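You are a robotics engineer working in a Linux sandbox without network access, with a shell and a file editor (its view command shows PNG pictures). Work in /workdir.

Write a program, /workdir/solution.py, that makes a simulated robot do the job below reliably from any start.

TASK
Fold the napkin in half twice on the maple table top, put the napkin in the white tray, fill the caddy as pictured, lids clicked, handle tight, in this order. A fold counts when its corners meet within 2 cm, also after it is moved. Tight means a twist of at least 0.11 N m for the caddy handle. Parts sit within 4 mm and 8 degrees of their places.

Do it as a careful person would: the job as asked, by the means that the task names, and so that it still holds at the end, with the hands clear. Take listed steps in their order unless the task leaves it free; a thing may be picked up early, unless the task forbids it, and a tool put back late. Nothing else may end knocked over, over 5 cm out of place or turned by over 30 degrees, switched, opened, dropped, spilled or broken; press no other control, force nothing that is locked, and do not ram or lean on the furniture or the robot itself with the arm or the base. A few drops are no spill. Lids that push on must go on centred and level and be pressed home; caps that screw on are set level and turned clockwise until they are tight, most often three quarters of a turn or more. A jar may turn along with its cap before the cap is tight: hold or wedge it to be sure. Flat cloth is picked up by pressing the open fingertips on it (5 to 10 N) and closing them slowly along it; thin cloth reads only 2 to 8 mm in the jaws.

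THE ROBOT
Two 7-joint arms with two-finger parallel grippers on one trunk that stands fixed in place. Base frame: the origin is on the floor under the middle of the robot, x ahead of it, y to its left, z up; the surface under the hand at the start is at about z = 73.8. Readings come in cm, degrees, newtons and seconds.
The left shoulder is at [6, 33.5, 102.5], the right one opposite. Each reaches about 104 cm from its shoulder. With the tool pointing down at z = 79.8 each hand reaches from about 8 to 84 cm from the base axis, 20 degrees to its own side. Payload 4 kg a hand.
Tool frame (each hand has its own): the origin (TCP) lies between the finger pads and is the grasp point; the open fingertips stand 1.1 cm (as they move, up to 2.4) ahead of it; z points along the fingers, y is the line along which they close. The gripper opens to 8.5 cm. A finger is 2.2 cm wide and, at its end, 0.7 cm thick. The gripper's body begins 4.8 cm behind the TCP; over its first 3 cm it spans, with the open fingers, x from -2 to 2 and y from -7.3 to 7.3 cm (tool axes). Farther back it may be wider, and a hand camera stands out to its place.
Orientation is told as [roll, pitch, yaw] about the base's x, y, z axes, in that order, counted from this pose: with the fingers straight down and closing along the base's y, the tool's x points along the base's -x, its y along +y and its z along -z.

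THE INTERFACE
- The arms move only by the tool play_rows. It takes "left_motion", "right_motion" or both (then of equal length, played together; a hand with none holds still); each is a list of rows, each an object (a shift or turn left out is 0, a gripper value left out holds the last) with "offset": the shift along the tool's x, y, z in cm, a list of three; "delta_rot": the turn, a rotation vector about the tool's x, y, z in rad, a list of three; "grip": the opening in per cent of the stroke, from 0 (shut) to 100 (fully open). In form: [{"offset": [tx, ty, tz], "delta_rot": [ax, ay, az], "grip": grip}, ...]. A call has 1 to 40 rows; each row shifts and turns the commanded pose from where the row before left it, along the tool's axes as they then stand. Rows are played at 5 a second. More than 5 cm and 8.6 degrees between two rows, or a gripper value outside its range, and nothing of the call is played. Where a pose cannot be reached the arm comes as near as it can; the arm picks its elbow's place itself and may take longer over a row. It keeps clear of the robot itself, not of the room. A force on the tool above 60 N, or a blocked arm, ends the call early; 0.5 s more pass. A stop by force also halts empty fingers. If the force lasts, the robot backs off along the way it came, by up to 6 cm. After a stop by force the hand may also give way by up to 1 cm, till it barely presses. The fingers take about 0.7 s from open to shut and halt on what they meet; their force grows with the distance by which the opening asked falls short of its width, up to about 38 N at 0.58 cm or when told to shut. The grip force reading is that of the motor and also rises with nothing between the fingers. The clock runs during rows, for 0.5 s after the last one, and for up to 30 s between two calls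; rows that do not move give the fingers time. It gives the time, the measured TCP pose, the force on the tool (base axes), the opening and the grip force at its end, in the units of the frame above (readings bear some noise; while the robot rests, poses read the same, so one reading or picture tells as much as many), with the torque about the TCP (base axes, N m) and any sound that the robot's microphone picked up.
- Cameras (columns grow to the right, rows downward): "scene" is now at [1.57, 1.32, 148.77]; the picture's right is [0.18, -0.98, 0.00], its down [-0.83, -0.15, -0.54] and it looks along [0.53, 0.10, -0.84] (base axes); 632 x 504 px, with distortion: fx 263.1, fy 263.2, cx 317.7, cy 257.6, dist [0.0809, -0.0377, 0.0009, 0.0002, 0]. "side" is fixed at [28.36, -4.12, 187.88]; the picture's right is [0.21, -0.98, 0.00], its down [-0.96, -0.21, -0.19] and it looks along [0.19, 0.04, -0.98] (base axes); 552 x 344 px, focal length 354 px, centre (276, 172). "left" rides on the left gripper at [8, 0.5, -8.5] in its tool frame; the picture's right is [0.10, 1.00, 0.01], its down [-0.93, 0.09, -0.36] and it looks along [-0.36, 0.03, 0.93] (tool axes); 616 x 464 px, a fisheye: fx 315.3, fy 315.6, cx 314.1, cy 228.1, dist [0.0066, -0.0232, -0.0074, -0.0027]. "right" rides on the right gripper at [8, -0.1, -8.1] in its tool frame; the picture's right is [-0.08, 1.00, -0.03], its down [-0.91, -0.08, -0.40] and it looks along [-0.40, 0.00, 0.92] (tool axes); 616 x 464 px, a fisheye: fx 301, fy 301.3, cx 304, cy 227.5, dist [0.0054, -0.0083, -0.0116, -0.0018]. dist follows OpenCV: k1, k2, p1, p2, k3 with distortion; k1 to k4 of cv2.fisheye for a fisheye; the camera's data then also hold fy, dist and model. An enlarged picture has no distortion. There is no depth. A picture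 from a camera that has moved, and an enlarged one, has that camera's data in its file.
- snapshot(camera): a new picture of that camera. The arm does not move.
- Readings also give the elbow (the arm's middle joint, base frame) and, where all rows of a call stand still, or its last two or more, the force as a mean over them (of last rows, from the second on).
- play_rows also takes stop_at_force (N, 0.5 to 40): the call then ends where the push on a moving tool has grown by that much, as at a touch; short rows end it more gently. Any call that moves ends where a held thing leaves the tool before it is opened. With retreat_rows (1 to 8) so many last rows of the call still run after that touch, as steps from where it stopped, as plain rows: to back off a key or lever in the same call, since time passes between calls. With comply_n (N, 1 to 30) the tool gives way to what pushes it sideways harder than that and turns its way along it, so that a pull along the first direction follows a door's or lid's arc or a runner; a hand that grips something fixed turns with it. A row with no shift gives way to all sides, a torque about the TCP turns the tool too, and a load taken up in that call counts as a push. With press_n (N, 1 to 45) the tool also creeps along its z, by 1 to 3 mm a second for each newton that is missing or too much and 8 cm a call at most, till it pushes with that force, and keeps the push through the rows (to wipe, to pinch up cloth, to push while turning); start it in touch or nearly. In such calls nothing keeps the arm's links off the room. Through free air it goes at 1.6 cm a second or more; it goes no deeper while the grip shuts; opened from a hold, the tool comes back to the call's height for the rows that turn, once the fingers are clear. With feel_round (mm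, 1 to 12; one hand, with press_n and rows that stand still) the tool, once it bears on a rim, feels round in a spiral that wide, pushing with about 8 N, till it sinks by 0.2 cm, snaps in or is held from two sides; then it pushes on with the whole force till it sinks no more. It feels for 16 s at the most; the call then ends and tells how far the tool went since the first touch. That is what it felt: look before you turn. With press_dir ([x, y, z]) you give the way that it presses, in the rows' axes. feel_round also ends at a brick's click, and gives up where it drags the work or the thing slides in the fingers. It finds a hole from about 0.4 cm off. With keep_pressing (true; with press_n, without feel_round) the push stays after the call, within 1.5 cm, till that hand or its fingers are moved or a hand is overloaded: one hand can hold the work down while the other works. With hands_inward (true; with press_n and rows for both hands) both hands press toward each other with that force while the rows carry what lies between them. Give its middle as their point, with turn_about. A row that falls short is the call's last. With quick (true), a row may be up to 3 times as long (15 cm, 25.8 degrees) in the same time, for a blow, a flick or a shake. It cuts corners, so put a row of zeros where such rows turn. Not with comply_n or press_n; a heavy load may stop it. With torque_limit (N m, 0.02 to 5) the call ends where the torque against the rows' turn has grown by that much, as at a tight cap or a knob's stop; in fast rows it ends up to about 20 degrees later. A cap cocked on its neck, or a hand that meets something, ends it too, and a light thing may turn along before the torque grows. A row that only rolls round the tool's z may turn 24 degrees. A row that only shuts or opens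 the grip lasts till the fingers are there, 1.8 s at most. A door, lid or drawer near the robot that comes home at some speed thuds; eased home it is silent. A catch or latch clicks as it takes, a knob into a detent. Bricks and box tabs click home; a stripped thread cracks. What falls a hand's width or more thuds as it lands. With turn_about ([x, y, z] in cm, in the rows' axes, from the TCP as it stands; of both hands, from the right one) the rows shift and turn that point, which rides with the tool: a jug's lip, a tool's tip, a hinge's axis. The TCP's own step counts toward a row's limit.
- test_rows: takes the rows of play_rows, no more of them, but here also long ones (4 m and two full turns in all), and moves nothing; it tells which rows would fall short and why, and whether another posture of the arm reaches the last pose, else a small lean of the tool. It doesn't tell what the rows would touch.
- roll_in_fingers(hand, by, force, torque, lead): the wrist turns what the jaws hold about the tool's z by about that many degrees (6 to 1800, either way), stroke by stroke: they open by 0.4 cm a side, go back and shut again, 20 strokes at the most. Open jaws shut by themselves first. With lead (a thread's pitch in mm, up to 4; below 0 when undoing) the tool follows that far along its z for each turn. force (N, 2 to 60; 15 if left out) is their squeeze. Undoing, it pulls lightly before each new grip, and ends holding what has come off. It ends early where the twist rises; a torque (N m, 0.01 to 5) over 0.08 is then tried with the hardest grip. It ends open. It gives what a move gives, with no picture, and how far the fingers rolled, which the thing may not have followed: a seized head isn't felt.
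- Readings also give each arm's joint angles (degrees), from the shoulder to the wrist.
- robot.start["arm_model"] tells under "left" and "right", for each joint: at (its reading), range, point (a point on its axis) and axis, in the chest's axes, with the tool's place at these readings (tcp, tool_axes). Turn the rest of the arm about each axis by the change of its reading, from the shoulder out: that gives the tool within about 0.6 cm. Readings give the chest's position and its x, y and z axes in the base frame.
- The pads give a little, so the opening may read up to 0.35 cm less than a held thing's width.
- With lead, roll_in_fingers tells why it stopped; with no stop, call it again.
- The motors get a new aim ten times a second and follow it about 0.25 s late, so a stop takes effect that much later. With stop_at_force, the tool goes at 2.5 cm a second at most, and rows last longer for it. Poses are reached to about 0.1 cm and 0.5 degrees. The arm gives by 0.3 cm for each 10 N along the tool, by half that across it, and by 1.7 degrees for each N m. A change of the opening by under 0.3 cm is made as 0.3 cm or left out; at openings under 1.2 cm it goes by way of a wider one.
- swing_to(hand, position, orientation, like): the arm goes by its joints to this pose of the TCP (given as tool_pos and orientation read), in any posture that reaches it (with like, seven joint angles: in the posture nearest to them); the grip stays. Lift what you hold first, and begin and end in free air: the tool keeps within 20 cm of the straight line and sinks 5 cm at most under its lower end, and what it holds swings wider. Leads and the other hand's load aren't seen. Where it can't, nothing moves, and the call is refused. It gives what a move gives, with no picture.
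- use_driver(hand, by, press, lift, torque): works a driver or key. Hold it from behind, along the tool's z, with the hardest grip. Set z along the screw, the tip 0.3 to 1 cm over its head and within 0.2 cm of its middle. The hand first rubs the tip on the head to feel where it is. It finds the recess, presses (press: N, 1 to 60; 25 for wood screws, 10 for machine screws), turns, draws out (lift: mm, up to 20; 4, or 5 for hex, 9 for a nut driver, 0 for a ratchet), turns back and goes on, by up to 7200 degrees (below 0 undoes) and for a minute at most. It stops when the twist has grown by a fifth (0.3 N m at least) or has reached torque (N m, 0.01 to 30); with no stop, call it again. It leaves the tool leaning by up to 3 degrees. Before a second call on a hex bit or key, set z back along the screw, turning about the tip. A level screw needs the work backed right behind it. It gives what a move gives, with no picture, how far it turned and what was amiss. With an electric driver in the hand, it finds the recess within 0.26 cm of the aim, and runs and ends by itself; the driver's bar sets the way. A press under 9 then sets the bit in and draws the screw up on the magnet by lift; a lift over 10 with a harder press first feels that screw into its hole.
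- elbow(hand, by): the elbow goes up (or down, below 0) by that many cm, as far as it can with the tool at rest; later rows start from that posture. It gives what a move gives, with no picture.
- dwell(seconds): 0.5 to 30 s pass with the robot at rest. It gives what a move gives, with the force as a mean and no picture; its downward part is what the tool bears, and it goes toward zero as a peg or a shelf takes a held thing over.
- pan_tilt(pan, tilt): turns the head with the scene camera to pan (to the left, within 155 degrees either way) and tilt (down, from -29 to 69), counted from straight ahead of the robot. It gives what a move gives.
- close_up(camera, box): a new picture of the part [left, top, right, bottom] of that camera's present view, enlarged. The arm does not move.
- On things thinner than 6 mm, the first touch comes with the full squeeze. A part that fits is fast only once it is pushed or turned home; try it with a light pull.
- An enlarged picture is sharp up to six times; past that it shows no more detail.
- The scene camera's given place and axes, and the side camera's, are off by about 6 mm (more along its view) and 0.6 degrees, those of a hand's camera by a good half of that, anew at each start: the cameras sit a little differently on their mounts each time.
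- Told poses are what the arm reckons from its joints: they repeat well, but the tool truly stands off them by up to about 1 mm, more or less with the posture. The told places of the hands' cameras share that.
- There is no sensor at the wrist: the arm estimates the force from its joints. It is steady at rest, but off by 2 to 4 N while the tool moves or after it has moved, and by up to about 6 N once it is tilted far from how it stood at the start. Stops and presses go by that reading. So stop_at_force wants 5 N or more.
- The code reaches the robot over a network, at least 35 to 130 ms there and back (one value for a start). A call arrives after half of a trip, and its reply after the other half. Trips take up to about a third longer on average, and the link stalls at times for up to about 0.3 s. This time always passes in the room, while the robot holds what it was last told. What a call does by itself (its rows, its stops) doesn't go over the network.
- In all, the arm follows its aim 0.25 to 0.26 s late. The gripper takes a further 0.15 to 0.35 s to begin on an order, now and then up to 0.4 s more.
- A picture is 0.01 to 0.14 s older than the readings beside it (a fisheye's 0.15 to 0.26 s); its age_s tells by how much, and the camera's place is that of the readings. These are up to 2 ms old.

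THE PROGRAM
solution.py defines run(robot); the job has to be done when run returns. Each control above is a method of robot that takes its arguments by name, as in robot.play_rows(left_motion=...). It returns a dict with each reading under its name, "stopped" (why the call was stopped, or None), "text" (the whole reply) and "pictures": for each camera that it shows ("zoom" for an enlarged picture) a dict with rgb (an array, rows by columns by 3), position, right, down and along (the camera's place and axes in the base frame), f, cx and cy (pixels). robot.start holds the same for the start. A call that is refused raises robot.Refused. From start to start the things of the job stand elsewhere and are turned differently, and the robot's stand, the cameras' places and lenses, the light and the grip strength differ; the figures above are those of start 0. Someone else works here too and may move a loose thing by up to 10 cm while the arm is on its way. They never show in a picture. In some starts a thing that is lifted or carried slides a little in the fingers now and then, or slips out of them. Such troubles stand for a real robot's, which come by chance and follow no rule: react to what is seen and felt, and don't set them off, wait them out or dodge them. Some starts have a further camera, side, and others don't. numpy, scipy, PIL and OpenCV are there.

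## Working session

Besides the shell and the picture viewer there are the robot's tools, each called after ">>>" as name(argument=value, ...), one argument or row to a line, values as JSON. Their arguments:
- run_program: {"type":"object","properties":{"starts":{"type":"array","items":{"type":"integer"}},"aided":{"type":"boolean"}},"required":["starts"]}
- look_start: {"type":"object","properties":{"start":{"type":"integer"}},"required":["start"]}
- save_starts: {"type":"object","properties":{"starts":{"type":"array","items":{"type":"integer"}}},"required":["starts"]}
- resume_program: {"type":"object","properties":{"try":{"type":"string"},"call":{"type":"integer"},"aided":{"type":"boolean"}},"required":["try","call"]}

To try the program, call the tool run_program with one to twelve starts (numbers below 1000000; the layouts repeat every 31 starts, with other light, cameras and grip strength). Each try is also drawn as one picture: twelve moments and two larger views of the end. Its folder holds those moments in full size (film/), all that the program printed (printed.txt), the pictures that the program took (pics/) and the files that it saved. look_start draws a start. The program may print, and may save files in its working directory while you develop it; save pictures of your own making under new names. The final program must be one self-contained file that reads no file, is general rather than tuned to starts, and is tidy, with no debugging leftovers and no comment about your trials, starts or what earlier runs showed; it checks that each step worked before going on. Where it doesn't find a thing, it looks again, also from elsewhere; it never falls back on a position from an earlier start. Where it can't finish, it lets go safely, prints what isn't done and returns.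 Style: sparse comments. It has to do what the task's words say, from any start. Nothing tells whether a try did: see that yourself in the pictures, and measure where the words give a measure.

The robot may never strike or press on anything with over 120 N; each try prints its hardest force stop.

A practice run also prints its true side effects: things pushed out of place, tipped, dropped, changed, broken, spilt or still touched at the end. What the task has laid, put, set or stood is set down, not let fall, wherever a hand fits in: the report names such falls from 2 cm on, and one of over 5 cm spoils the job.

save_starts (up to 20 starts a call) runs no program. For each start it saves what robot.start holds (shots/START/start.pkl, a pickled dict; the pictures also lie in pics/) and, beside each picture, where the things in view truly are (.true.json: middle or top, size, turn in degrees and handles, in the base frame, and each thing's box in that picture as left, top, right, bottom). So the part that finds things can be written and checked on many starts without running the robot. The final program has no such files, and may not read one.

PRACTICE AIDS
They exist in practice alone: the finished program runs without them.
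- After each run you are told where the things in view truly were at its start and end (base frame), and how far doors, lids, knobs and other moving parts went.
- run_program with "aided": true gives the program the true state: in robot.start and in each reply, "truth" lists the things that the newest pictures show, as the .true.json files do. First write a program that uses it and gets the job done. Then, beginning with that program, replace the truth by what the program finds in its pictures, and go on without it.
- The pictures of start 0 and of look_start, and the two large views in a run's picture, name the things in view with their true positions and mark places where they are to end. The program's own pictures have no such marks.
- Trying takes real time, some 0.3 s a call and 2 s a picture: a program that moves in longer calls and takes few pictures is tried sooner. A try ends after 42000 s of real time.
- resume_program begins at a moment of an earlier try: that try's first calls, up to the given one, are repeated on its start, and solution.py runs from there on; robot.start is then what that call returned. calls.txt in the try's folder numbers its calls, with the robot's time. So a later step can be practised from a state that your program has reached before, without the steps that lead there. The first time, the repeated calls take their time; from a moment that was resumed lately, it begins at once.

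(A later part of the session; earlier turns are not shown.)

```bash
cd /workdir && cat src/i_napkin.py
```

```text
TRAIL = 10.

Pinch = collections.namedtuple('Pinch', 'xy closing gap force anchored')
Hold = collections.namedtuple('Hold', 'worth pinch inward')
Takeup = collections.namedtuple('Takeup', 'cost pinches stances')
Station = collections.namedtuple('Station', 'xy height yaw span pitch tilt')


class Missed(Trouble):
    """A pinch came up empty."""


class Slipped(Trouble):
    """A hand lost the cloth."""


def crowding(arms, options, gaps):
    """A cost for each pairing of the two arms' stances, for hands or forearms that come too near each other."""
    hands, forearms = [], []
    for arm, stances, gap in zip(arms, options, gaps):
        hands.append(np.array([pos + hand_balls(gap)[:, :3] @ R.T for _, pos, R in stances]))
        forearms.append(np.array([np.linspace(arm.shoulder, pos - WRIST * R[:, 2], 16) for _, pos, R in stances]))
    hands, forearms = (np.linalg.norm(a[:, None, :, None] - b[None, :, None], axis=-1) for a, b in (hands, forearms))
    radii = hand_balls(0)[:, 3]
    return 30 * np.maximum(0, 3 - (hands - radii - radii[:, None]).min((2, 3))) + 12 * np.maximum(0, 15 - forearms.min((2, 3)))


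def holds_cloth(arm):
    return 0.08 <= arm.gap < 2.5


def closing_rows(arm, pinch, until):
    """Rows that close the fingers slowly; an anchored pinch leaves the finger on its closing side in place."""
    count = max(1, int((arm.gap - until) / 0.5))
    step = arm.axes.T @ at(way(pinch.closing), 0) * pinch.anchored * (arm.gap - until) / 2 / count
    gaps = np.linspace(min(arm.gap, STROKE), until, count + 1)[1:]
    rows = [{'grip': 100 * gap / STROKE, 'offset': (step * bool(i) + [0.01 * (-1) ** i, 0, 0]).tolist()}
            for i, gap in enumerate([*gaps, until])]
    return [{}, *rows, {'grip': 100 * until / STROKE}]


class Draper:
    """Pinches the cloth with one hand or both, carries it and lays it down.

    A station gives the point between the hands, the way they face, their distance, their forward lean
    and how much higher the left one is.
    """

    def __init__(self, site):
        self.site, self.bot = site, site.bot
        self.held, self.steady = {}, []
        self.station = None

    def pinch_stances(self, arm, pinch, spin, goal):
        site = self.site
        yaws, leans = tilted([pinch.closing + 90, pinch.closing - 90], range(-50, 51, 5))
        points = at(pinch.xy, site.table.z) + np.outer(1.1 * np.abs(tool(yaws, leans)[:, 2, 0]), UP)
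        stances = []
        for cost, pos, R in site.stances(arm, points, tip_reach(pinch.gap), yaws, leans, pinch.gap, ['napkin']):
            roll = arm.roll_of(pos, R) + spin - wrap(arm.bearing(goal, turn(UP, spin) @ R) - arm.bearing(pos, R))
            stances.append(Stance(cost + 3 * max(0, abs(roll) - 135) + 2 * max(0, norm(goal - arm.shoulder[:2]) - 55), pos, R))
        return stances

    def plan(self, pinches, goal, spin=0.):
        """The best stances for these hands' pinches. Two hands are to end side by side at the goal, one turned by spin."""
        arms = self.bot.arms
        if all(arm in pinches or arm in self.held for arm in arms):
            left, right = (pinches[arm].xy if arm in pinches else arm.tip[:2] for arm in arms)
            spin = wrap(self.site.table.yaw + 90 - heading(left - right))
        options = [self.pinch_stances(arm, pinches[arm], spin, goal) if arm in pinches else [Stance(0, arm.pos, arm.axes)]
                   for arm in arms]
        costs = np.add.outer(*([stance.cost for stance in stances] for stances in options))
        costs += crowding(arms, options, [pinches.get(arm, arm).gap for arm in arms])
        best = np.unravel_index(costs.argmin(), costs.shape)
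        return Takeup(costs.min() + 2 * max(0, abs(spin) - 95) * (len(pinches) + len(self.held) - 1), pinches,
                      {arm: stances[i] for arm, stances, i in zip(arms, options, best) if arm in pinches})

    def approach(self, plan):
        site = self.site
        for arm, (_, pos, R) in plan.stances.items():
            aside = 3 * arm.side * site.table.leftward * (len(plan.stances) - 1)
            site.travel(arm, arm.within_reach(pos + at(aside, 9), R), R, plan.pinches[arm].gap)
        self.hover(plan, 6)

    def hover(self, plan, heights):
        goals = {arm: (pos + height * UP + R[:, 2] * (tip_reach(plan.pinches[arm].gap) - tip_reach(arm.gap)), R)
                 for (arm, (_, pos, R)), height in zip(plan.stances.items(), np.resize(heights, 2))}
        self.bot.move_both(goals, speed=1.5)

    def pleat(self, plan, gaps):
        """Press the fingertips on the cloth and close them slowly to these openings."""
        self.hover(plan, 0.5)
        force = max(pinch.force for pinch in plan.pinches.values())
        for _ in range(5):
            motions = {arm: closing_rows(arm, pinch, gap) for (arm, pinch), gap in zip(plan.pinches.items(), gaps)}
            if not self.bot.play(motions, press_n=force):
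                break

    def pinch(self, plan, facing=None):
        """Take hold of the topmost layer."""
        self.approach(plan)
        self.pleat(plan, (0., 0.))
        self.hold(plan, facing)

    def gather(self, plan):
        """Take hold of both layers of the strip.

        On the open side they are pushed up into a ridge and gripped at its crest, so that neither slides on the other.
        """
        self.approach(plan)
        for gaps, heights, grips in (((4., 4.), (0.2, 1.2), [95, 95]), ((0., 4.), (1.4, 2.2), [35, 24, 18, 12, 6, 0, 0])):
            self.pleat(plan, gaps)
            self.hover(plan, heights)
            ridge(self.site)  # DEV
            self.bot.right.play([{'grip': grip} for grip in grips])
        self.hold(plan)

    def hold(self, plan, facing=None):
        log('pinched', round(plan.cost), [(arm.name, self.site.table.local(p.xy).round(1).tolist(), arm.gap) for arm, p in plan.pinches.items()])  # DEV
        if not all(holds_cloth(arm) for arm in plan.stances):
            self.let_go(plan.stances)
            raise Missed('the fingers did not catch the napkin')
        self.steady = list(self.held)
        self.take_station([*self.held, *plan.stances], facing)
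        self.held.update({arm: turn(UP, -self.station.yaw) @ arm.axes for arm in plan.stances})

    def take_station(self, arms, facing):
        tips = np.array([arm.tip for arm in self.bot.arms if arm in arms]) - self.site.table.z * UP
        middle, across = tips.mean(0), tips[0] - tips[-1]
        yaw = heading(across) - 90 if len(tips) == 2 else facing
        self.station = Station(middle[:2], middle[2], yaw, norm(across[:2]), 0., across[2])

    def check_hold(self):
        empty = [arm for arm in self.held if not holds_cloth(arm)]
        if empty:
            log('slipped', [arm.name for arm in empty])  # DEV
            self.let_go(empty)
            raise Slipped('the napkin slipped out of the fingers')

    def pose(self, arm, station):
        site = self.site
        xy = station.xy + arm.side * station.span / 2 * way(station.yaw + 90)
        posts = site.posts(['napkin'])
        below = posts[np.linalg.norm(posts[:, :2] - xy, axis=1) < posts[:, 2] + 1.8, 3]
        height = max([station.height + arm.side * station.tilt / 2, *below + 1.2])
        pitches = np.arange(-40, 62, 2)
        yaw = site.table.yaw if arm in self.steady else station.yaw
        poses = [yaw_and_lean(turn(UP, yaw) @ turn([0, -1, 0], pitch) @ self.held[arm]) for pitch in pitches]
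        stances = site.stances(arm, at(xy, site.level(height)), tip_reach(0), *map(np.array, zip(*poses)), 0, ['napkin'])
        return stances[np.argmin([s.cost for s in stances] + 1.5 * np.abs(pitches - station.pitch))][1:]

    def carry(self, *changes, speed=2.5):
        """Pass through stations, each given by what differs from the one before."""
        poses = {arm: [(arm.pos, arm.axes)] for arm in self.held}
        for change in changes:
            start, end = self.station, self.station._replace(**change)
            end = end._replace(yaw=start.yaw + wrap(end.yaw - start.yaw))
            legs = int(abs(end.yaw - start.yaw) / 15) + 1
            for share in np.arange(1, legs + 1) / legs:
                self.station = Station(*(a + share * (b - a) for a, b in zip(start, end)))
                goals = {arm: (*self.pose(arm, self.station), poses[arm][-1]) for arm in self.held}
                count = max(len(arm.path(*goal, speed=speed)) for arm, goal in goals.items())
                for arm, goal in goals.items():
                    poses[arm] += arm.path(*goal, rows=count)
        for _ in range(4):
            if not self.bot.play({arm: arm.rows(track[1:] or track) for arm, track in poses.items()}):
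                break
            self.check_hold()
            done = np.argmin(sum(np.array([norm(pos - arm.pos) for pos, _ in track]) for arm, track in poses.items()))
            poses = {arm: track[done:] for arm, track in poses.items()}
        self.check_hold()
        log('carried', [(arm.name, round(norm(arm.pos - t[-1][0]), 1), round(angle_between(arm.axes, t[-1][1]))) for arm, t in poses.items()]) if any(norm(arm.pos - t[-1][0]) > 1.5 for arm, t in poses.items()) else 0  # DEV
        if any(norm(arm.pos - track[-1][0]) > 5 for arm, track in poses.items()):
            self.take_station(self.held, self.station.yaw)
            raise Trouble('the arms cannot carry the napkin that way')

    def stretch(self, most):
        """Draw the left hand away until the resting right hand feels the cloth pull."""
        left, right = self.bot.arms
        apart, rest = unit(left.tip - right.tip), right.force
        for _ in range(10):
            pull, left_over = (right.force - rest) @ apart, most - norm(left.tip - right.tip)
            if pull > 0.6 or left_over < 0.2:
                break
            if left_over > 3:
                left.shift(apart * left_over, speed=0.3, stop_at_force=5)
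            else:
                left.shift(apart * 0.3)
        log('stretched %.1f -> %.1f pull %.1f' % (self.station.span, norm(left.tip - right.tip), pull), _)  # DEV
        if pull > 2:
            left.shift(apart * (1 - pull) / 12)
        self.station = self.station._replace(xy=(left.tip + right.tip)[:2] / 2, span=norm((left.tip - right.tip)[:2]))

    def hang(self, side, length, depth=-5):
        """Lift the cloth and let it hang down before the table's front edge."""
        table, start = self.site.table, self.station
        low = max(start.height, 4 + abs(start.tilt) / 2)
        swung = bool(self.steady) * 0.6 * wrap(table.yaw - start.yaw)
        self.carry(dict(height=low, span=max(0, start.span - 0.3)), speed=1)
        self.carry(dict(height=max(low, length / 2), yaw=start.yaw + swung, tilt=0.7 * start.tilt),
                   dict(height=length, yaw=table.yaw, xy=table.spot(12, side), tilt=0),
                   dict(height=length + 1, xy=table.spot(depth, side)))

    def drag_in(self, side, depth, height):
        """Draw the hanging cloth over the table's edge, which keeps its end from folding under."""
        table = self.site.table
        self.carry(dict(xy=table.spot(-5, side), height=5))
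        self.carry(dict(xy=table.spot(0, side), height=4.5, pitch=-10),
                   dict(xy=table.spot(6, side), height=min(height + 1, 4.5), pitch=-25),
                   dict(xy=table.spot(depth, side), height=height, pitch=-30), speed=1.5)

    def let_go(self, arms, ahead=0.):
        arms = list(arms)
        self.held = {arm: axes for arm, axes in self.held.items() if arm not in arms}
        self.bot.play({arm: [{'grip': min(100, 35 + 12 * arm.gap)}, {}] for arm in arms})
        for step, speed in ((at(ahead * way(self.station.yaw if ahead else 0), 2), 1), (8 * UP, 2.5)):
            self.bot.move_both({arm: (arm.within_reach(arm.pos + step, arm.axes), None) for arm in arms}, speed=speed)
        self.site.park(*arms)
        if self.held:
            self.take_station(self.held, self.station.yaw)

    def lay_down(self, ahead=2.5):
        self.carry(dict(height=1.5), speed=1.5)
        self.let_go(self.held, ahead)


class Folder:
    """Spreads the napkin, folds it twice and lays it in the tray."""

    def __init__(self, picker):
        self.picker, self.site, self.draper = picker, picker.site, Draper(picker.site)
        self.hidden = self.site.cloth.spots[::40]
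        self.misses = []

    def lane(self):
        """How far from the table's end the spread napkin best fits between the caddy and the tray."""
        site, table = self.site, self.site.table
        posts = site.posts(['napkin', *site.parts])
        depth, side = table.local(posts).T
        middles = np.arange(table.local(site.caddy.xy)[1], table.local(site.tray.xy)[1], 0.5)
        overlap = np.maximum(0, NAPKIN / 2 + 2.5 + posts[:, 2] - np.abs(side - middles[:, None]))
        return middles[np.argmin((overlap * np.interp(depth, [18, 24, 34, 40], [2, 0.8, 0.6, 0])).max(1) - 0.001 * middles)]

    def strays(self):
        """The parts that lie in the napkin's way."""
        table, limit = self.site.table, self.lane() - NAPKIN / 2 - 4
        return [name for name, part in self.site.parts.items()
                if any(depth < 40 and side > limit for depth, side in table.local(part_posts(name[0], part.xy, part.yaw)))]

    def put_aside(self, name):
        table, limit = self.site.table, self.lane() - NAPKIN / 2 - (7 if name[0] == 'shaker' else 5)

        def wanted(spots):
            side = table.local(spots)[:, 1]
            return -20 * np.maximum(0, side - limit) - 0.05 * side

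        xy, yaw = self.picker.free_spot(name, wanted)
        self.picker.move(name, xy, [yaw, yaw + 180] if name == HANDLE else None)

    def clear_lane(self):
        """Move the parts aside that can be gripped; true when none is left in the way or hidden."""
        site, picker = self.site, self.picker
        for _ in range(12):
            costs = {name: min(grip.cost for grip in picker.grips(name, site.parts[name])) for name in self.strays()}
            log('strays', {title(n): round(c) for n, c in costs.items()}) if costs else 0  # DEV
            if not costs or min(costs.values()) > 70:
                break
            picker.persist(self.put_aside, min(costs, key=costs.get))
        return not self.strays() and (len(site.parts) == 2 * len(WELLS) + 1 or len(self.hidden) < 8)

    def is_free(self, spots):
        site = self.site
        return ((site.room(np.c_[spots, np.full(len(spots), site.table.z)], 0., ['napkin']) > 0.8)
                & ~site.in_tray(spots, 0.) & (site.table.local(spots)[:, 0] > 1.8))

    def tips(self):
        """Pinches across the cloth's outermost points, the thinnest being worth the most."""
        cloth, tips = self.site.cloth, []
        spots = cloth.footprint()[::5]
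        free = spots[self.is_free(spots)]
        for end in free[np.unique(np.argmax(free @ way(np.arange(0, 360, 15)), axis=0))] if len(free) else []:
            xy = free[np.linalg.norm(free - end, axis=1) < 5.5].mean(0)
            area = 5 * cloth.cell ** 2 * np.sum(np.linalg.norm(spots - end, axis=1) < 6)
            if all(norm(xy - other.pinch.xy) > 1 for other in tips):
                tips.append(Hold(35 - area, Pinch(xy, heading(end - xy) + 90, 5.4, 14, False), heading(xy - end)))
        return tips

    def hem_holds(self):
        border = self.site.cloth.border
        plainness = ndimage.minimum_filter1d(border.plainness, 3, mode='wrap')
        return [Hold(30 * plain - 5, Pinch(xy + 0.85 * way(yaw + 90), yaw, 5.6, 14, False), yaw + 90)
                for xy, yaw, plain in zip(border.xy, border.yaw, plainness) if plain > 0.55]

    def corner_hold(self, corner, edge):
        """A pinch on one of a corner's hems, far enough from the corner to leave that uncreased."""
        border, toward = self.site.cloth.border, corner.yaw + 90 * edge
        xy = corner.xy + 3.6 * way(toward) + 0.85 * way(corner.yaw + 90 * (1 - edge))
        plainness = border.plainness[np.linalg.norm(border.xy - xy - 0.5 * way(toward), axis=1).argmin()]
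        return Hold(20 + 60 * plainness, Pinch(xy, toward, 4.7, 14, True), corner.yaw + 45)

    def holds(self, holder):
        """Where to pinch next: best at a corner next to the one that is held, else at the cloth's trailing end."""
        holds = self.tips() + self.hem_holds()
        for corner, edge in itertools.product(self.site.cloth.corners, (0, 1)):
            hold = self.corner_hold(corner, edge)
            if holder and 18 < norm(holder.tip - at(corner.xy, self.site.table.z)) < 33:
                askew = abs(wrap(heading(holder.tip[:2] - corner.xy) - corner.yaw - 90 * (1 - edge)))
                hold = hold._replace(worth=hold.worth + np.interp(askew, [20, 45], [60, 0]))
            holds.append(hold)
        spots = np.reshape([hold.pinch.xy for hold in holds], (-1, 2))
        flaws = sum(40 * (np.linalg.norm(spots - miss, axis=1) < 2.5) for miss in self.misses) + 300 * ~self.is_free(spots)
        if holder:
            flaws = flaws + 2.5 * self.site.table.local(spots)[:, 0] + np.abs(np.linalg.norm(spots - holder.tip[:2], axis=1) - 27)
        return sorted((hold._replace(worth=hold.worth - flaw) for hold, flaw in zip(holds, flaws)), key=lambda hold: -hold.worth)

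    def plan(self, left, right):
        return self.draper.plan(dict(zip(self.site.bot.arms, (left, right))), self.site.table.spot(8, self.lane()))

    def take_corner(self):
        """Pinch the napkin with a free hand."""
        site, draper, goal = self.site, self.draper, self.site.table.spot(8, self.lane())
        holder, self.misses = next(iter(draper.held), None), []
        for force in (14, 17, 17, 17):
            options = []
            for hold, arm in itertools.product(self.holds(holder), [holder.other] if holder else site.bot.arms):
                if all(-hold.worth < option[0] for option in options):
                    facing = site.table.yaw + np.clip(wrap(hold.inward + 90 * arm.side - site.table.yaw), -90, 90)
                    plan = draper.plan({arm: hold.pinch._replace(force=force)}, goal, site.table.yaw - facing)
                    options.append((plan.cost - hold.worth, arm, plan, facing))
            cost, arm, plan, facing = min(options, key=lambda option: option[0], default=[np.inf] * 4)
            if cost > 250:
                break
            log('take', round(cost), plan.pinches[arm][2:])  # DEV
            if holder and not self.misses:
                draper.carry(dict(xy=draper.station.xy + 2.5 * unit(plan.pinches[arm].xy - draper.station.xy)))
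            try:
                return draper.pinch(plan, facing)
            except Missed:
                self.misses.append(plan.pinches[arm].xy)
                self.glance() if holder else self.look()
        raise Trouble('the napkin offers no hold')

    def take_hem(self):
        """Pinch two neighbouring corners at once, where they lie free."""
        if self.site.cloth.near_corners():
            first, second = self.site.cloth.near_corners()
            pinches = [self.corner_hold(first, 1).pinch, self.corner_hold(second, 0).pinch]
            plan = min(self.plan(*pinches), self.plan(*pinches[::-1]), key=lambda plan: plan.cost)
            if plan.cost < 120 and self.is_free(np.array([pinch.xy for pinch in pinches])).all():
                with contextlib.suppress(Missed):
                    self.draper.pinch(plan)
        return bool(self.draper.held)

    def draw_in(self, side, depth, height):
        """Pull the napkin on along the lane until all of it is on the table."""
        table = self.site.table
        for _ in range(5):
            self.glance()
            tail = table.local(self.site.cloth.spots)[:, 0].min()
            if tail > 2.5:
                break
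            pull = 4 - tail if tail > 1 else 5
            depth, height = min(depth + pull, 31), height + max(0, depth + pull - 31) / 0.7
            self.draper.carry(dict(xy=table.spot(depth, side), height=height), speed=1.5)

    def trail(self, first, last):
        """Let the napkin hang from one hand and lay its lower end out along the lane."""
        table, lane = self.site.table, self.lane()
        self.draper.hang(lane + first, 44, 3)
        self.draper.carry(dict(xy=table.spot(14, lane + 0.6 * first + 0.4 * last), height=30),
                          dict(xy=table.spot(30, lane + last), height=22, pitch=-10), speed=2)
        self.draw_in(lane + last, 30, 22)

    def drape(self):
        """Let the napkin hang taut between both hands and lay it out along the lane."""
        draper, lane = self.draper, self.lane()
        draper.hang(lane - 14 + draper.station.span / 2, 33)
        draper.stretch(31)
        draper.drag_in(lane, 28, 3)
        self.draw_in(lane, 28, 3)

    def shift_aside(self):
        """Lay the napkin out lengthwise, off the parts that it hides or crowds."""
        site, table, lane = self.site, self.site.table, self.lane()
        avoid = np.vstack([self.hidden] + [site.parts[name].xy for name in self.strays()] * 100)

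        def covers(sides):
            start, end = table.spot(4, lane + sides[0]), table.spot(33, lane + sides[1])
            return np.sum(np.abs((avoid - start) @ perp(unit(end - start))) < 9)

        self.take_corner()
        self.trail(*min(itertools.product((0, -9, 9), (11, 0, -10)), key=covers))
        self.draper.lay_down()

    def open_up(self):
        """Pass the napkin from hand to hand, each taking its trailing corner, until it hangs open."""
        draper = self.draper
        if not self.take_hem():
            self.take_corner()
        for turns_left in range(5, -1, -1):
            if len(draper.held) == 2:
                with contextlib.suppress(Slipped):
                    self.drape()
            if len(draper.held) == 1:
                self.trail(*next(iter(draper.held)).side * np.array([-4, 7]))
            if not draper.held or not turns_left or len(draper.held) == 2 and self.site.cloth.near_corners():
                break
            if len(draper.held) == 2:
                draper.let_go(list(draper.held)[:1])
            self.take_corner()
        if draper.held:
            draper.lay_down()

    def first_crease(self):
        """Where to take the napkin by its midline, if it lies flat."""
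        cloth, options = self.site.cloth, []
        corners = cloth.near_corners() if cloth.area > 0.74 * NAPKIN ** 2 else ()
        ends = [[(inset, *cloth.locate(corner, np.array([inset, NAPKIN / 2])[::order])) for inset in (3, 4, 6)]
                for corner, order in zip(corners, (1, -1))]
        for (inset_a, a, clear_a), (inset_b, b, clear_b) in [*itertools.product(*ends), *itertools.product(*ends[::-1])] if ends else []:
            if min(clear_a, clear_b) > 0.35 and abs(norm(a - b) + inset_a + inset_b - NAPKIN) < 2:
                plan = self.plan(*(Pinch(xy, heading(a - b) + 90, 4.6, 14, False) for xy in (a, b)))
                options.append((plan.cost + 5 * (abs(inset_a - 4) + abs(inset_b - 4)) - 40 * (clear_a + clear_b), plan))
        log('creases', [[round(e[2], 2) for e in end] for end in ends], sorted(round(o[0]) for o in options)[:2]) if ends else 0  # DEV
        return min((option for option in options if option[0] < 160), key=lambda option: option[0], default=(0, None))[1]

    def second_crease(self):
        """Where to take the strip by its middle: the left hand at the crease, the right at the open side."""
        cloth = self.site.cloth
        middle, yaw, _, width = cloth.box()
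        yaw = self.site.table.yaw + 90 + wrap(yaw - self.site.table.yaw - 90, 180)
        along, across = ((cloth.spots - middle) @ way(yaw + np.array([0, 90]))).T
        edges = across[np.abs(along) < 4]
        a, b = (middle + spun((along[np.abs(across - 0.75 * offset) < 1.5].mean(), offset), yaw)
                for offset in (np.percentile(edges, 1) + 2.6, np.percentile(edges, 99) - 2.5))
        return self.plan(*(Pinch(xy, heading(a - b) + 90, 8.1, 9, False) for xy in (a, b)))

    def fold(self):
        """Lift the cloth by its crease, so that the halves fall together, and draw it back onto the table."""
        draper, lane = self.draper, self.lane()
        draper.hang(lane, 16.5)
        draper.stretch(draper.station.span + 2.5)
        hanging(self.site)  # DEV
        draper.drag_in(lane, 18.5, 1.5)
        draper.lay_down()
        self.look()

    def fold_once(self):
        self.draper.pinch(self.spread())
        self.fold()

    def fold_again(self):
        self.draper.gather(self.second_crease())
        self.fold()

    def tow_track(self, start, middle, facing):
        """The hand's places, with the trailing napkin's headings, that leave the napkin square in the tray."""
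        site, tray, tracks = self.site, self.site.tray, []
        askew = wrap(heading(start - middle) - facing)
        for way_in, aside, run_up in itertools.product(tray.yaw + askew + np.arange(45, 360, 90), (-20, -10, 0, 10, 20), (8, 14, 20)):
            via, end = tray.xy - run_up * way(way_in + aside), tray.xy + (norm(start - middle) - 1.) * way(way_in)
            tail, track = start - TRAIL * unit(start - middle), []
            for xy in np.vstack([np.linspace(start, via, 12)[1:], np.linspace(via, end, 12)[1:]]):
                tail = xy - TRAIL * unit(xy - tail)
                track.append((xy, heading(xy - tail)))
            middles = np.array([at(xy - norm(start - middle) * way(yaw), site.table.z) for xy, yaw in track])
            room = min(site.room(middles, 0., ['napkin', 'tray']).min(), site.table.local(middles)[:, 0].min())
            turns = np.abs(wrap(np.diff([heading(start - middle), heading(via - start), heading(end - via)])))
            tracks.append((3 * abs(wrap(track[-1][1] - way_in)) + np.sum(turns ** 2) / 150 + 8 * max(0, 12 - room), track))
        return [(xy, yaw - askew) for xy, yaw in min(tracks, key=lambda track: track[0])[1]]

    def into_tray(self):
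        """Take the folded napkin by its closed corner and tow it over the rim into the tray."""
        site, draper, cloth = self.site, self.draper, self.site.cloth
        middle, yaw, _, _ = cloth.box()
        facing = site.table.yaw + wrap(yaw - site.table.yaw, 90) + 45
        point = cloth.spots[np.argmax(cloth.spots @ way(facing))]
        pinch = Pinch(point - 3.2 * way(facing), facing + 90, 5., 9, False)
        track = self.tow_track(pinch.xy, middle, facing)
        plans = [draper.plan({arm: pinch}, site.tray.xy, wrap(track[-1][1] - facing)) for arm in site.bot.arms]
        draper.pinch(min(plans, key=lambda plan: plan.cost), facing)
        draper.carry(dict(height=2.5, pitch=-15), speed=1)
        draper.carry(*(dict(xy=xy, yaw=yaw, height=5, pitch=-30) for xy, yaw in track[:-2]), speed=1.5)
        draper.carry(dict(xy=track[-1][0], yaw=track[-1][1], height=1.5, pitch=-20), speed=1)
        draper.lay_down(1.5)
        self.look()

    def look(self):
        self.site.survey()
        self.hidden = self.hidden[self.site.cloth.read(self.site.cloth.mask, self.hidden) > 0.5]
        snapshot(self.site)  # DEV

    def glance(self):
        self.site.look_at_cloth(self.site.table.spot(17, self.lane()))
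        snapshot(self.site)  # DEV

    def spread(self):
        """Open the napkin up until it lies flat; gives the hold for the first fold."""
        for _ in range(4):
            is_clear = self.clear_lane()
            plan = self.first_crease()
            if plan:
                return plan
            try:
                self.open_up() if is_clear else self.shift_aside()
            except Trouble as trouble:
                log(trouble)  # DEV
                self.put_back()
            self.look()
        raise Trouble('the napkin does not come to lie flat')

    def put_back(self):
        """After a mishap: lay down what is still held."""
        draper = self.draper
        if len(draper.held) == 2:
            draper.let_go([min(draper.held, key=lambda arm: arm.tip[2])])
        if draper.held:
            with contextlib.suppress(Slipped):
                self.trail(0, 0)
                draper.lay_down()
```

```bash
cd /workdir && cat src/a_geom.py src/b_robot.py
```

```text
"""Fold the napkin twice, lay it in the tray, then assemble the sprinkle caddy."""
import collections
import contextlib
import copy
import functools
import itertools
import re

import cv2
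import numpy as np
from scipy import ndimage, optimize
from scipy.spatial.transform import Rotation

UP = np.array([0., 0., 1.])
TOOL_DOWN = np.diag([-1., 1., -1.])


class Trouble(Exception):
    """A step did not work out."""


def norm(v):
    return float(np.linalg.norm(v))


def unit(v):
    return np.asarray(v, float) / max(norm(v), 1e-9)


def wrap(angle, period=360.):
    return (angle + period / 2) % period - period / 2


def heading(v):
    return float(np.degrees(np.arctan2(v[1], v[0])))


def way(angle):
    return np.array([np.cos(np.radians(angle)), np.sin(np.radians(angle))])


def spun(offset, yaw):
    return offset[0] * way(yaw) + offset[1] * way(yaw + 90)


def perp(v):
    return np.array([-v[1], v[0]])


def at(xy, z):
    return np.array([xy[0], xy[1], z], float)


def turn(axis, angle):
    return Rotation.from_rotvec(unit(axis) * np.radians(angle)).as_matrix()


def rotvec(R):
    return Rotation.from_matrix(R).as_rotvec()


def angle_between(Ra, Rb):
    return float(np.degrees(norm(rotvec(Ra.T @ Rb))))


def tool(yaw, lean=(0., 0.)):
    """Tool axes: turned by yaw, then the fingers swung from straight down toward lean (degrees)."""
    swing = Rotation.from_rotvec(np.radians(lean) @ [[0, -1, 0], [1, 0, 0]])
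    return (swing * Rotation.from_rotvec(np.multiply.outer(np.radians(yaw), UP))).as_matrix() @ TOOL_DOWN


def yaw_and_lean(R):
    lean = unit(R[:2, 2]) * np.degrees(np.arccos(np.clip(-R[2, 2], -1, 1)))
    upright = turn([lean[1], -lean[0], 0.], -norm(lean)) @ R
    return heading(-upright[:, 0]), lean


def tip_reach(gap):
    """How far the fingertips stand ahead of the TCP at this opening."""
    return float(np.interp(gap, [0, 2.1, 3.2, 4.2, 5.3, 6.4, 8.5], [2.35, 2.34, 2.28, 2.18, 1.98, 1.71, 1.05]))


class View:
    """A picture with its camera model."""

    def __init__(self, picture):
        self.rgb = np.ascontiguousarray(picture['rgb'])
        self.eye = np.array(picture['position'], float)
        u, _, vt = np.linalg.svd(np.array([picture['right'], picture['down'], picture['along']], float))
        self.axes = u @ vt
        self.focal = np.array([picture['f'], picture.get('fy', picture['f'])], float)
        self.centre = np.array([picture['cx'], picture['cy']], float) - 0.5
        self.model = picture.get('model')
        self.dist = picture.get('dist')
        self.size = np.array(self.rgb.shape[1::-1])
        self.white = self.wood = 0j

    def remounted(self, error, frame):
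        """The same picture from a camera shifted (cm) and turned (degrees) along the rows of frame."""
        view = copy.copy(self)
        view.eye = self.eye + error[:3] @ frame
        view.axes = self.axes @ Rotation.from_rotvec(np.radians(error[3:]) @ frame).as_matrix().T
        return view

    def _bend(self, theta):
        return theta * (1 + sum(k * theta ** (2 * i + 2) for i, k in enumerate(self.dist)))

    def project(self, points):
        c = (np.asarray(points, float) - self.eye) @ self.axes.T
        if self.model == 'fisheye':
            r = np.maximum(np.hypot(c[..., 0], c[..., 1]), 1e-9)
            theta = np.arctan2(r, c[..., 2])
            xy = c[..., :2] * (np.where(theta < 1.05, self._bend(theta), 9.) / r)[..., None]
        else:
            xy = c[..., :2] / np.maximum(c[..., 2:], 1e-3)
            if self.dist is not None:
                k1, k2, p1, p2, k3 = self.dist
                x, y = xy[..., 0], xy[..., 1]
                r2 = np.minimum(x * x + y * y, 2.4)
                gain = 1 + k1 * r2 + k2 * r2 ** 2 + k3 * r2 ** 3
                xy = np.stack([x * gain + 2 * p1 * x * y + p2 * (r2 + 2 * x * x),
                               y * gain + p1 * (r2 + 2 * y * y) + 2 * p2 * x * y], -1)
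        return xy * self.focal + self.centre

    def rays(self, pixels):
        xy = (np.asarray(pixels, float) - self.centre) / self.focal
        if self.model == 'fisheye':
            r = np.maximum(np.linalg.norm(xy, axis=-1, keepdims=True), 1e-9)
            table = np.linspace(0, 1.15, 300)
            xy = xy / r * np.tan(np.interp(r, self._bend(table), table))
        elif self.dist is not None:
            xy = cv2.undistortPoints(xy.reshape(-1, 1, 2), np.eye(3), np.array(self.dist, float)).reshape(xy.shape)
        d = np.concatenate([xy, np.ones_like(xy[..., :1])], -1) @ self.axes
        return d / np.linalg.norm(d, axis=-1, keepdims=True)

    def on_plane(self, pixels, z):
        d = self.rays(pixels)
        return self.eye[:2] + d[..., :2] * (z - self.eye[2]) / np.minimum(d[..., 2:], -1e-3)

    def sees(self, points, margin=0):
        px = self.project(points)
        return np.all((px >= margin) & (px <= self.size - 1 - margin), axis=-1)

    def sample(self, points):
        """The picture's values at an array of points; zero outside the picture."""
        px = np.clip(self.project(points), -9, 9999).astype(np.float32)
        flat = px.ndim == 2
        px = px[None] if flat else px
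        values = cv2.remap(self.rgb, px[..., 0], px[..., 1], cv2.INTER_LINEAR)
        return values[0] if flat else values


class Plan:
    """A square raster of the table seen from above: columns run along x, rows along y."""

    def __init__(self, middle, half, cell):
        self.cell = cell
        self.n = int(round(2 * half / cell)) + 1
        self.origin = np.asarray(middle, float)[:2] - half
        steps = np.arange(self.n) * cell
        self.xy = np.stack(np.meshgrid(steps, steps), -1) + self.origin

    def points(self, z):
        return np.dstack([self.xy, np.broadcast_to(z, self.xy.shape[:2])])

    def to_xy(self, cells):
        return np.asarray(cells, float) * self.cell + self.origin

    def to_cells(self, xy):
        return (np.asarray(xy, float)[..., :2] - self.origin) / self.cell

    def read(self, raster, xy, outside=0.):
        cells = self.to_cells(xy)
        flat = cells.reshape(-1, 2)
        values = ndimage.map_coordinates(np.asarray(raster, np.float32), flat.T[::-1], order=1, cval=outside)
        return values.reshape(cells.shape[:-1])

    def disc(self, radius):
        k = 2 * max(1, int(round(radius / self.cell))) + 1
        return cv2.getStructuringElement(cv2.MORPH_ELLIPSE, (k, k))


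STROKE = 8.5
UPPER_ARM, FOREARM, WRIST = 42.1, 31.5, 30.95
STRETCH = 72.


class Arm:
    """Readings and kinematics of one arm."""

    def __init__(self, bot, name, model):
        self.bot, self.name = bot, name
        self.side = 1 if name == 'left' else -1
        pivots = np.array(model['point']) + bot.state['chest position']
        self.shoulder = at(pivots[0], pivots[1][2])

    def reading(self, key):
        return np.array(self.bot.state[f'{self.name}_{key}'], float)

    pos = property(lambda self: self.reading('tool_pos'))
    joints = property(lambda self: self.reading('joint angles'))
    force = property(lambda self: self.reading('force'))
    gap = property(lambda self: float(self.reading('finger_gap')))
    tip = property(lambda self: self.pos + self.axes[:, 2] * tip_reach(self.gap))
    other = property(lambda self: self.bot.right if self.side > 0 else self.bot.left)

    @property
    def axes(self):
        return Rotation.from_euler('xyz', self.reading('orientation'), degrees=True).as_matrix() @ TOOL_DOWN

    def stretch(self, pos, R):
        return norm(pos - WRIST * R[:, 2] - self.shoulder)

    def bearing(self, pos, R=TOOL_DOWN):
        return heading(at(pos, 0) - WRIST * R[:, 2] - self.shoulder)

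    def roll_of(self, pos, R):
        """The wrist's roll at a pose, roughly; its stops lie near +-175 degrees."""
        return wrap(yaw_and_lean(R)[0] - self.bearing(pos, R) - self.side * 174)

    def strain(self, pos, axes, yaws):
        """How awkward each of many poses is for the arm."""
        wrists = pos - WRIST * axes[..., 2] - self.shoulder
        stretch = np.linalg.norm(wrists, axis=-1)
        bearing = np.arctan2(wrists[..., 1], wrists[..., 0])
        roll = np.abs(wrap(yaws - np.degrees(bearing) - self.side * 174))
        crook = np.arccos(np.clip((stretch ** 2 + FOREARM ** 2 - UPPER_ARM ** 2) / (2 * stretch * FOREARM), -1, 1))
        slope = np.arcsin(wrists[..., 2] / stretch) - crook
        forearm = np.stack([np.cos(slope) * np.cos(bearing), np.cos(slope) * np.sin(bearing), np.sin(slope)], -1)
        bend = np.degrees(np.arccos(np.clip((forearm * axes[..., 2]).sum(-1), -1, 1)))
        return (5 * np.maximum(0, stretch - 70) + 60 * np.maximum(0, stretch - STRETCH) + 8 * np.maximum(0, 32 - stretch)
                + 2 * np.maximum(0, roll - 130) + 0.03 * roll + 6 * np.maximum(0, bend - 108))

    def within_reach(self, pos, R):
        """The nearest pose on the same level that the arm reaches."""
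        wrist = pos - WRIST * R[:, 2] - self.shoulder
        far = norm(wrist[:2])
        return pos - at(unit(wrist[:2]) * max(0., far - np.sqrt(STRETCH ** 2 - wrist[2] ** 2)), 0)

    def path(self, pos, R=None, start=None, speed=4.5, rows=None):
        """Poses on a straight line, the wrist rolling the way round that its stops allow."""
        p0, R0 = start or (self.pos, self.axes)
        pos, R = np.asarray(pos, float), R0 if R is None else R
        (yaw0, lean0), (yaw1, lean1) = yaw_and_lean(R0), yaw_and_lean(R)
        roll0 = self.roll_of(p0, R0)
        if angle_between(R0, self.axes) < 20:
            roll0 += 360 * round((-self.side * self.joints[6] - roll0) / 360)
        swung = wrap(self.bearing(pos, R) - self.bearing(p0, R0))
        sweep = wrap(yaw1 - yaw0)
        roll1 = roll0 + sweep - swung
        if abs(roll1) > 180 and abs(sweep) > 2:
            sweep -= 360 * np.sign(roll1)
        swing = norm(lean1 - lean0)
        least = int(np.ceil(max(1, norm(pos - p0) / speed, np.hypot(abs(sweep) + 0.4 * swing, swing) / 8)))
        n = max(least, rows or 0)
        return [(p0 + (pos - p0) * s, tool(yaw0 + sweep * s, lean0 + (lean1 - lean0) * s))
                for s in np.arange(1, n + 1) / n]

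    def rows(self, poses, gaps=None):
        p0, R0 = self.pos, self.axes
        rows = []
        for i, (p, R) in enumerate(poses):
            rows.append({'offset': (R0.T @ (p - p0)).tolist(), 'delta_rot': rotvec(R0.T @ R).tolist()})
            if gaps is not None:
                rows[-1]['grip'] = float(np.clip(100 * np.broadcast_to(gaps, len(poses))[i] / STROKE, 0, 100))
            p0, R0 = p, R
        return rows

    def play(self, rows, **options):
        return self.bot.play({self: rows}, **options)

    def move(self, pos, R=None, gap=None, speed=4.5, settle=0, **options):
        poses = self.path(pos, R, speed=speed)
        return self.play(self.rows(poses + poses[-1:] * settle, gap), **options)

    def shift(self, by, **options):
        return self.move(self.pos + by, **options)

    def grip(self, gap):
        return self.play([{'grip': float(np.clip(100 * gap / STROKE, 0, 100))}])

    def swing(self, pos, R):
        """Go to a pose by the joints, into the posture with the elbow up."""
        angles = Rotation.from_matrix(R @ TOOL_DOWN).as_euler('xyz', degrees=True)
        posture = [-self.side * self.bearing(pos, R), 30, 0, 70, 0, 80, -self.side * self.roll_of(pos, R)]
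        self.bot.call('swing_to', hand=self.name, position=pos.tolist(), orientation=angles.tolist(), like=posture)


class Bot:
    """The robot's controls with its latest readings."""

    def __init__(self, robot):
        self.robot = robot
        self.state = dict(robot.start)
        self.left, self.right = self.arms = [Arm(self, n, robot.start['arm_model'][n]) for n in ('left', 'right')]
        self.views = {name: View(p) for name, p in robot.start['pictures'].items()}
        self.mounts = {a.name: (a.axes.T @ (self.views[a.name].eye - a.pos), self.views[a.name].axes @ a.axes)
                       for a in self.arms}
        self.errors = {camera: np.zeros(6) for camera in self.views}
        self.whites = {camera: 0j for camera in self.views}
        self.wood = 0j
        self.clicks = 0

    def call(self, control, **arguments):
        reply = getattr(self.robot, control)(**arguments)
        self.state.update(reply)
        self.clicks += bool(re.search(r'heard.*(snap|click)', reply.get('text') or ''))
        return reply

    def play(self, motions, **options):
        """Play rows of one or both arms; gives why they were stopped, or None."""
        count = max(len(rows) for rows in motions.values())
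        for first in range(0, count, 40):
            parts = {f'{arm.name}_motion': (rows + [{}] * (count - len(rows)))[first:first + 40]
                     for arm, rows in motions.items()}
            stopped = self.call('play_rows', **parts, **options)['stopped']
            if stopped:
                return stopped
        return None

    def move_both(self, goals, speed=4.5, gap=None, **options):
        n = max(len(arm.path(*goal, speed=speed)) for arm, goal in goals.items())
        return self.play({arm: arm.rows(arm.path(*goal, rows=n), gap) for arm, goal in goals.items()}, **options)

    def wait(self, seconds):
        self.call('dwell', seconds=seconds)

    def look(self, camera):
        self.views[camera] = View(self.call('snapshot', camera=camera)['pictures'][camera])
        return self.corrected(camera, self.views[camera])

    def corrected(self, camera, view):
        view = view.remounted(self.errors[camera], self.lens(camera).axes)
        view.white, view.wood = self.whites[camera], self.wood
        return view

    def lens(self, camera):
        """The camera's present geometry as told, without taking a picture."""
        view = copy.copy(self.views[camera])
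        if camera in self.mounts:
            arm = getattr(self, camera)
            view.eye, view.axes = arm.pos + arm.axes @ self.mounts[camera][0], self.mounts[camera][1] @ arm.axes.T
        return view

    def enlarge(self, camera, middle, share):
        size = self.views[camera].size
        half = size * share / 2
        middle = np.clip(middle, half, size - half)
        box = [int(round(v)) for v in (*(middle - half), *(middle + half))]
        return self.corrected(camera, View(self.call('close_up', camera=camera, box=box)['pictures']['zoom']))

    def zoom(self, camera, point, radius):
        lens = self.lens(camera)
        offset = np.asarray(point) - lens.eye
        depth = norm(offset) if camera in self.mounts else (offset @ lens.axes[2]) ** 2 / norm(offset)
        share = np.clip(2 * lens.focal[0] * np.arctan(radius / depth) / lens.size[1], 1 / 6, 0.9)
        return self.enlarge(camera, lens.project(point), share)

    def panorama(self):
        whole, share = self.look('scene'), 0.27
        middles = np.array(list(itertools.product((-1.5, -0.5, 0.5, 1.5), (0.5, -0.5)))) * 0.88 * share * whole.size
        return stitch(whole, [self.enlarge('scene', whole.centre + middle, share) for middle in middles])
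```

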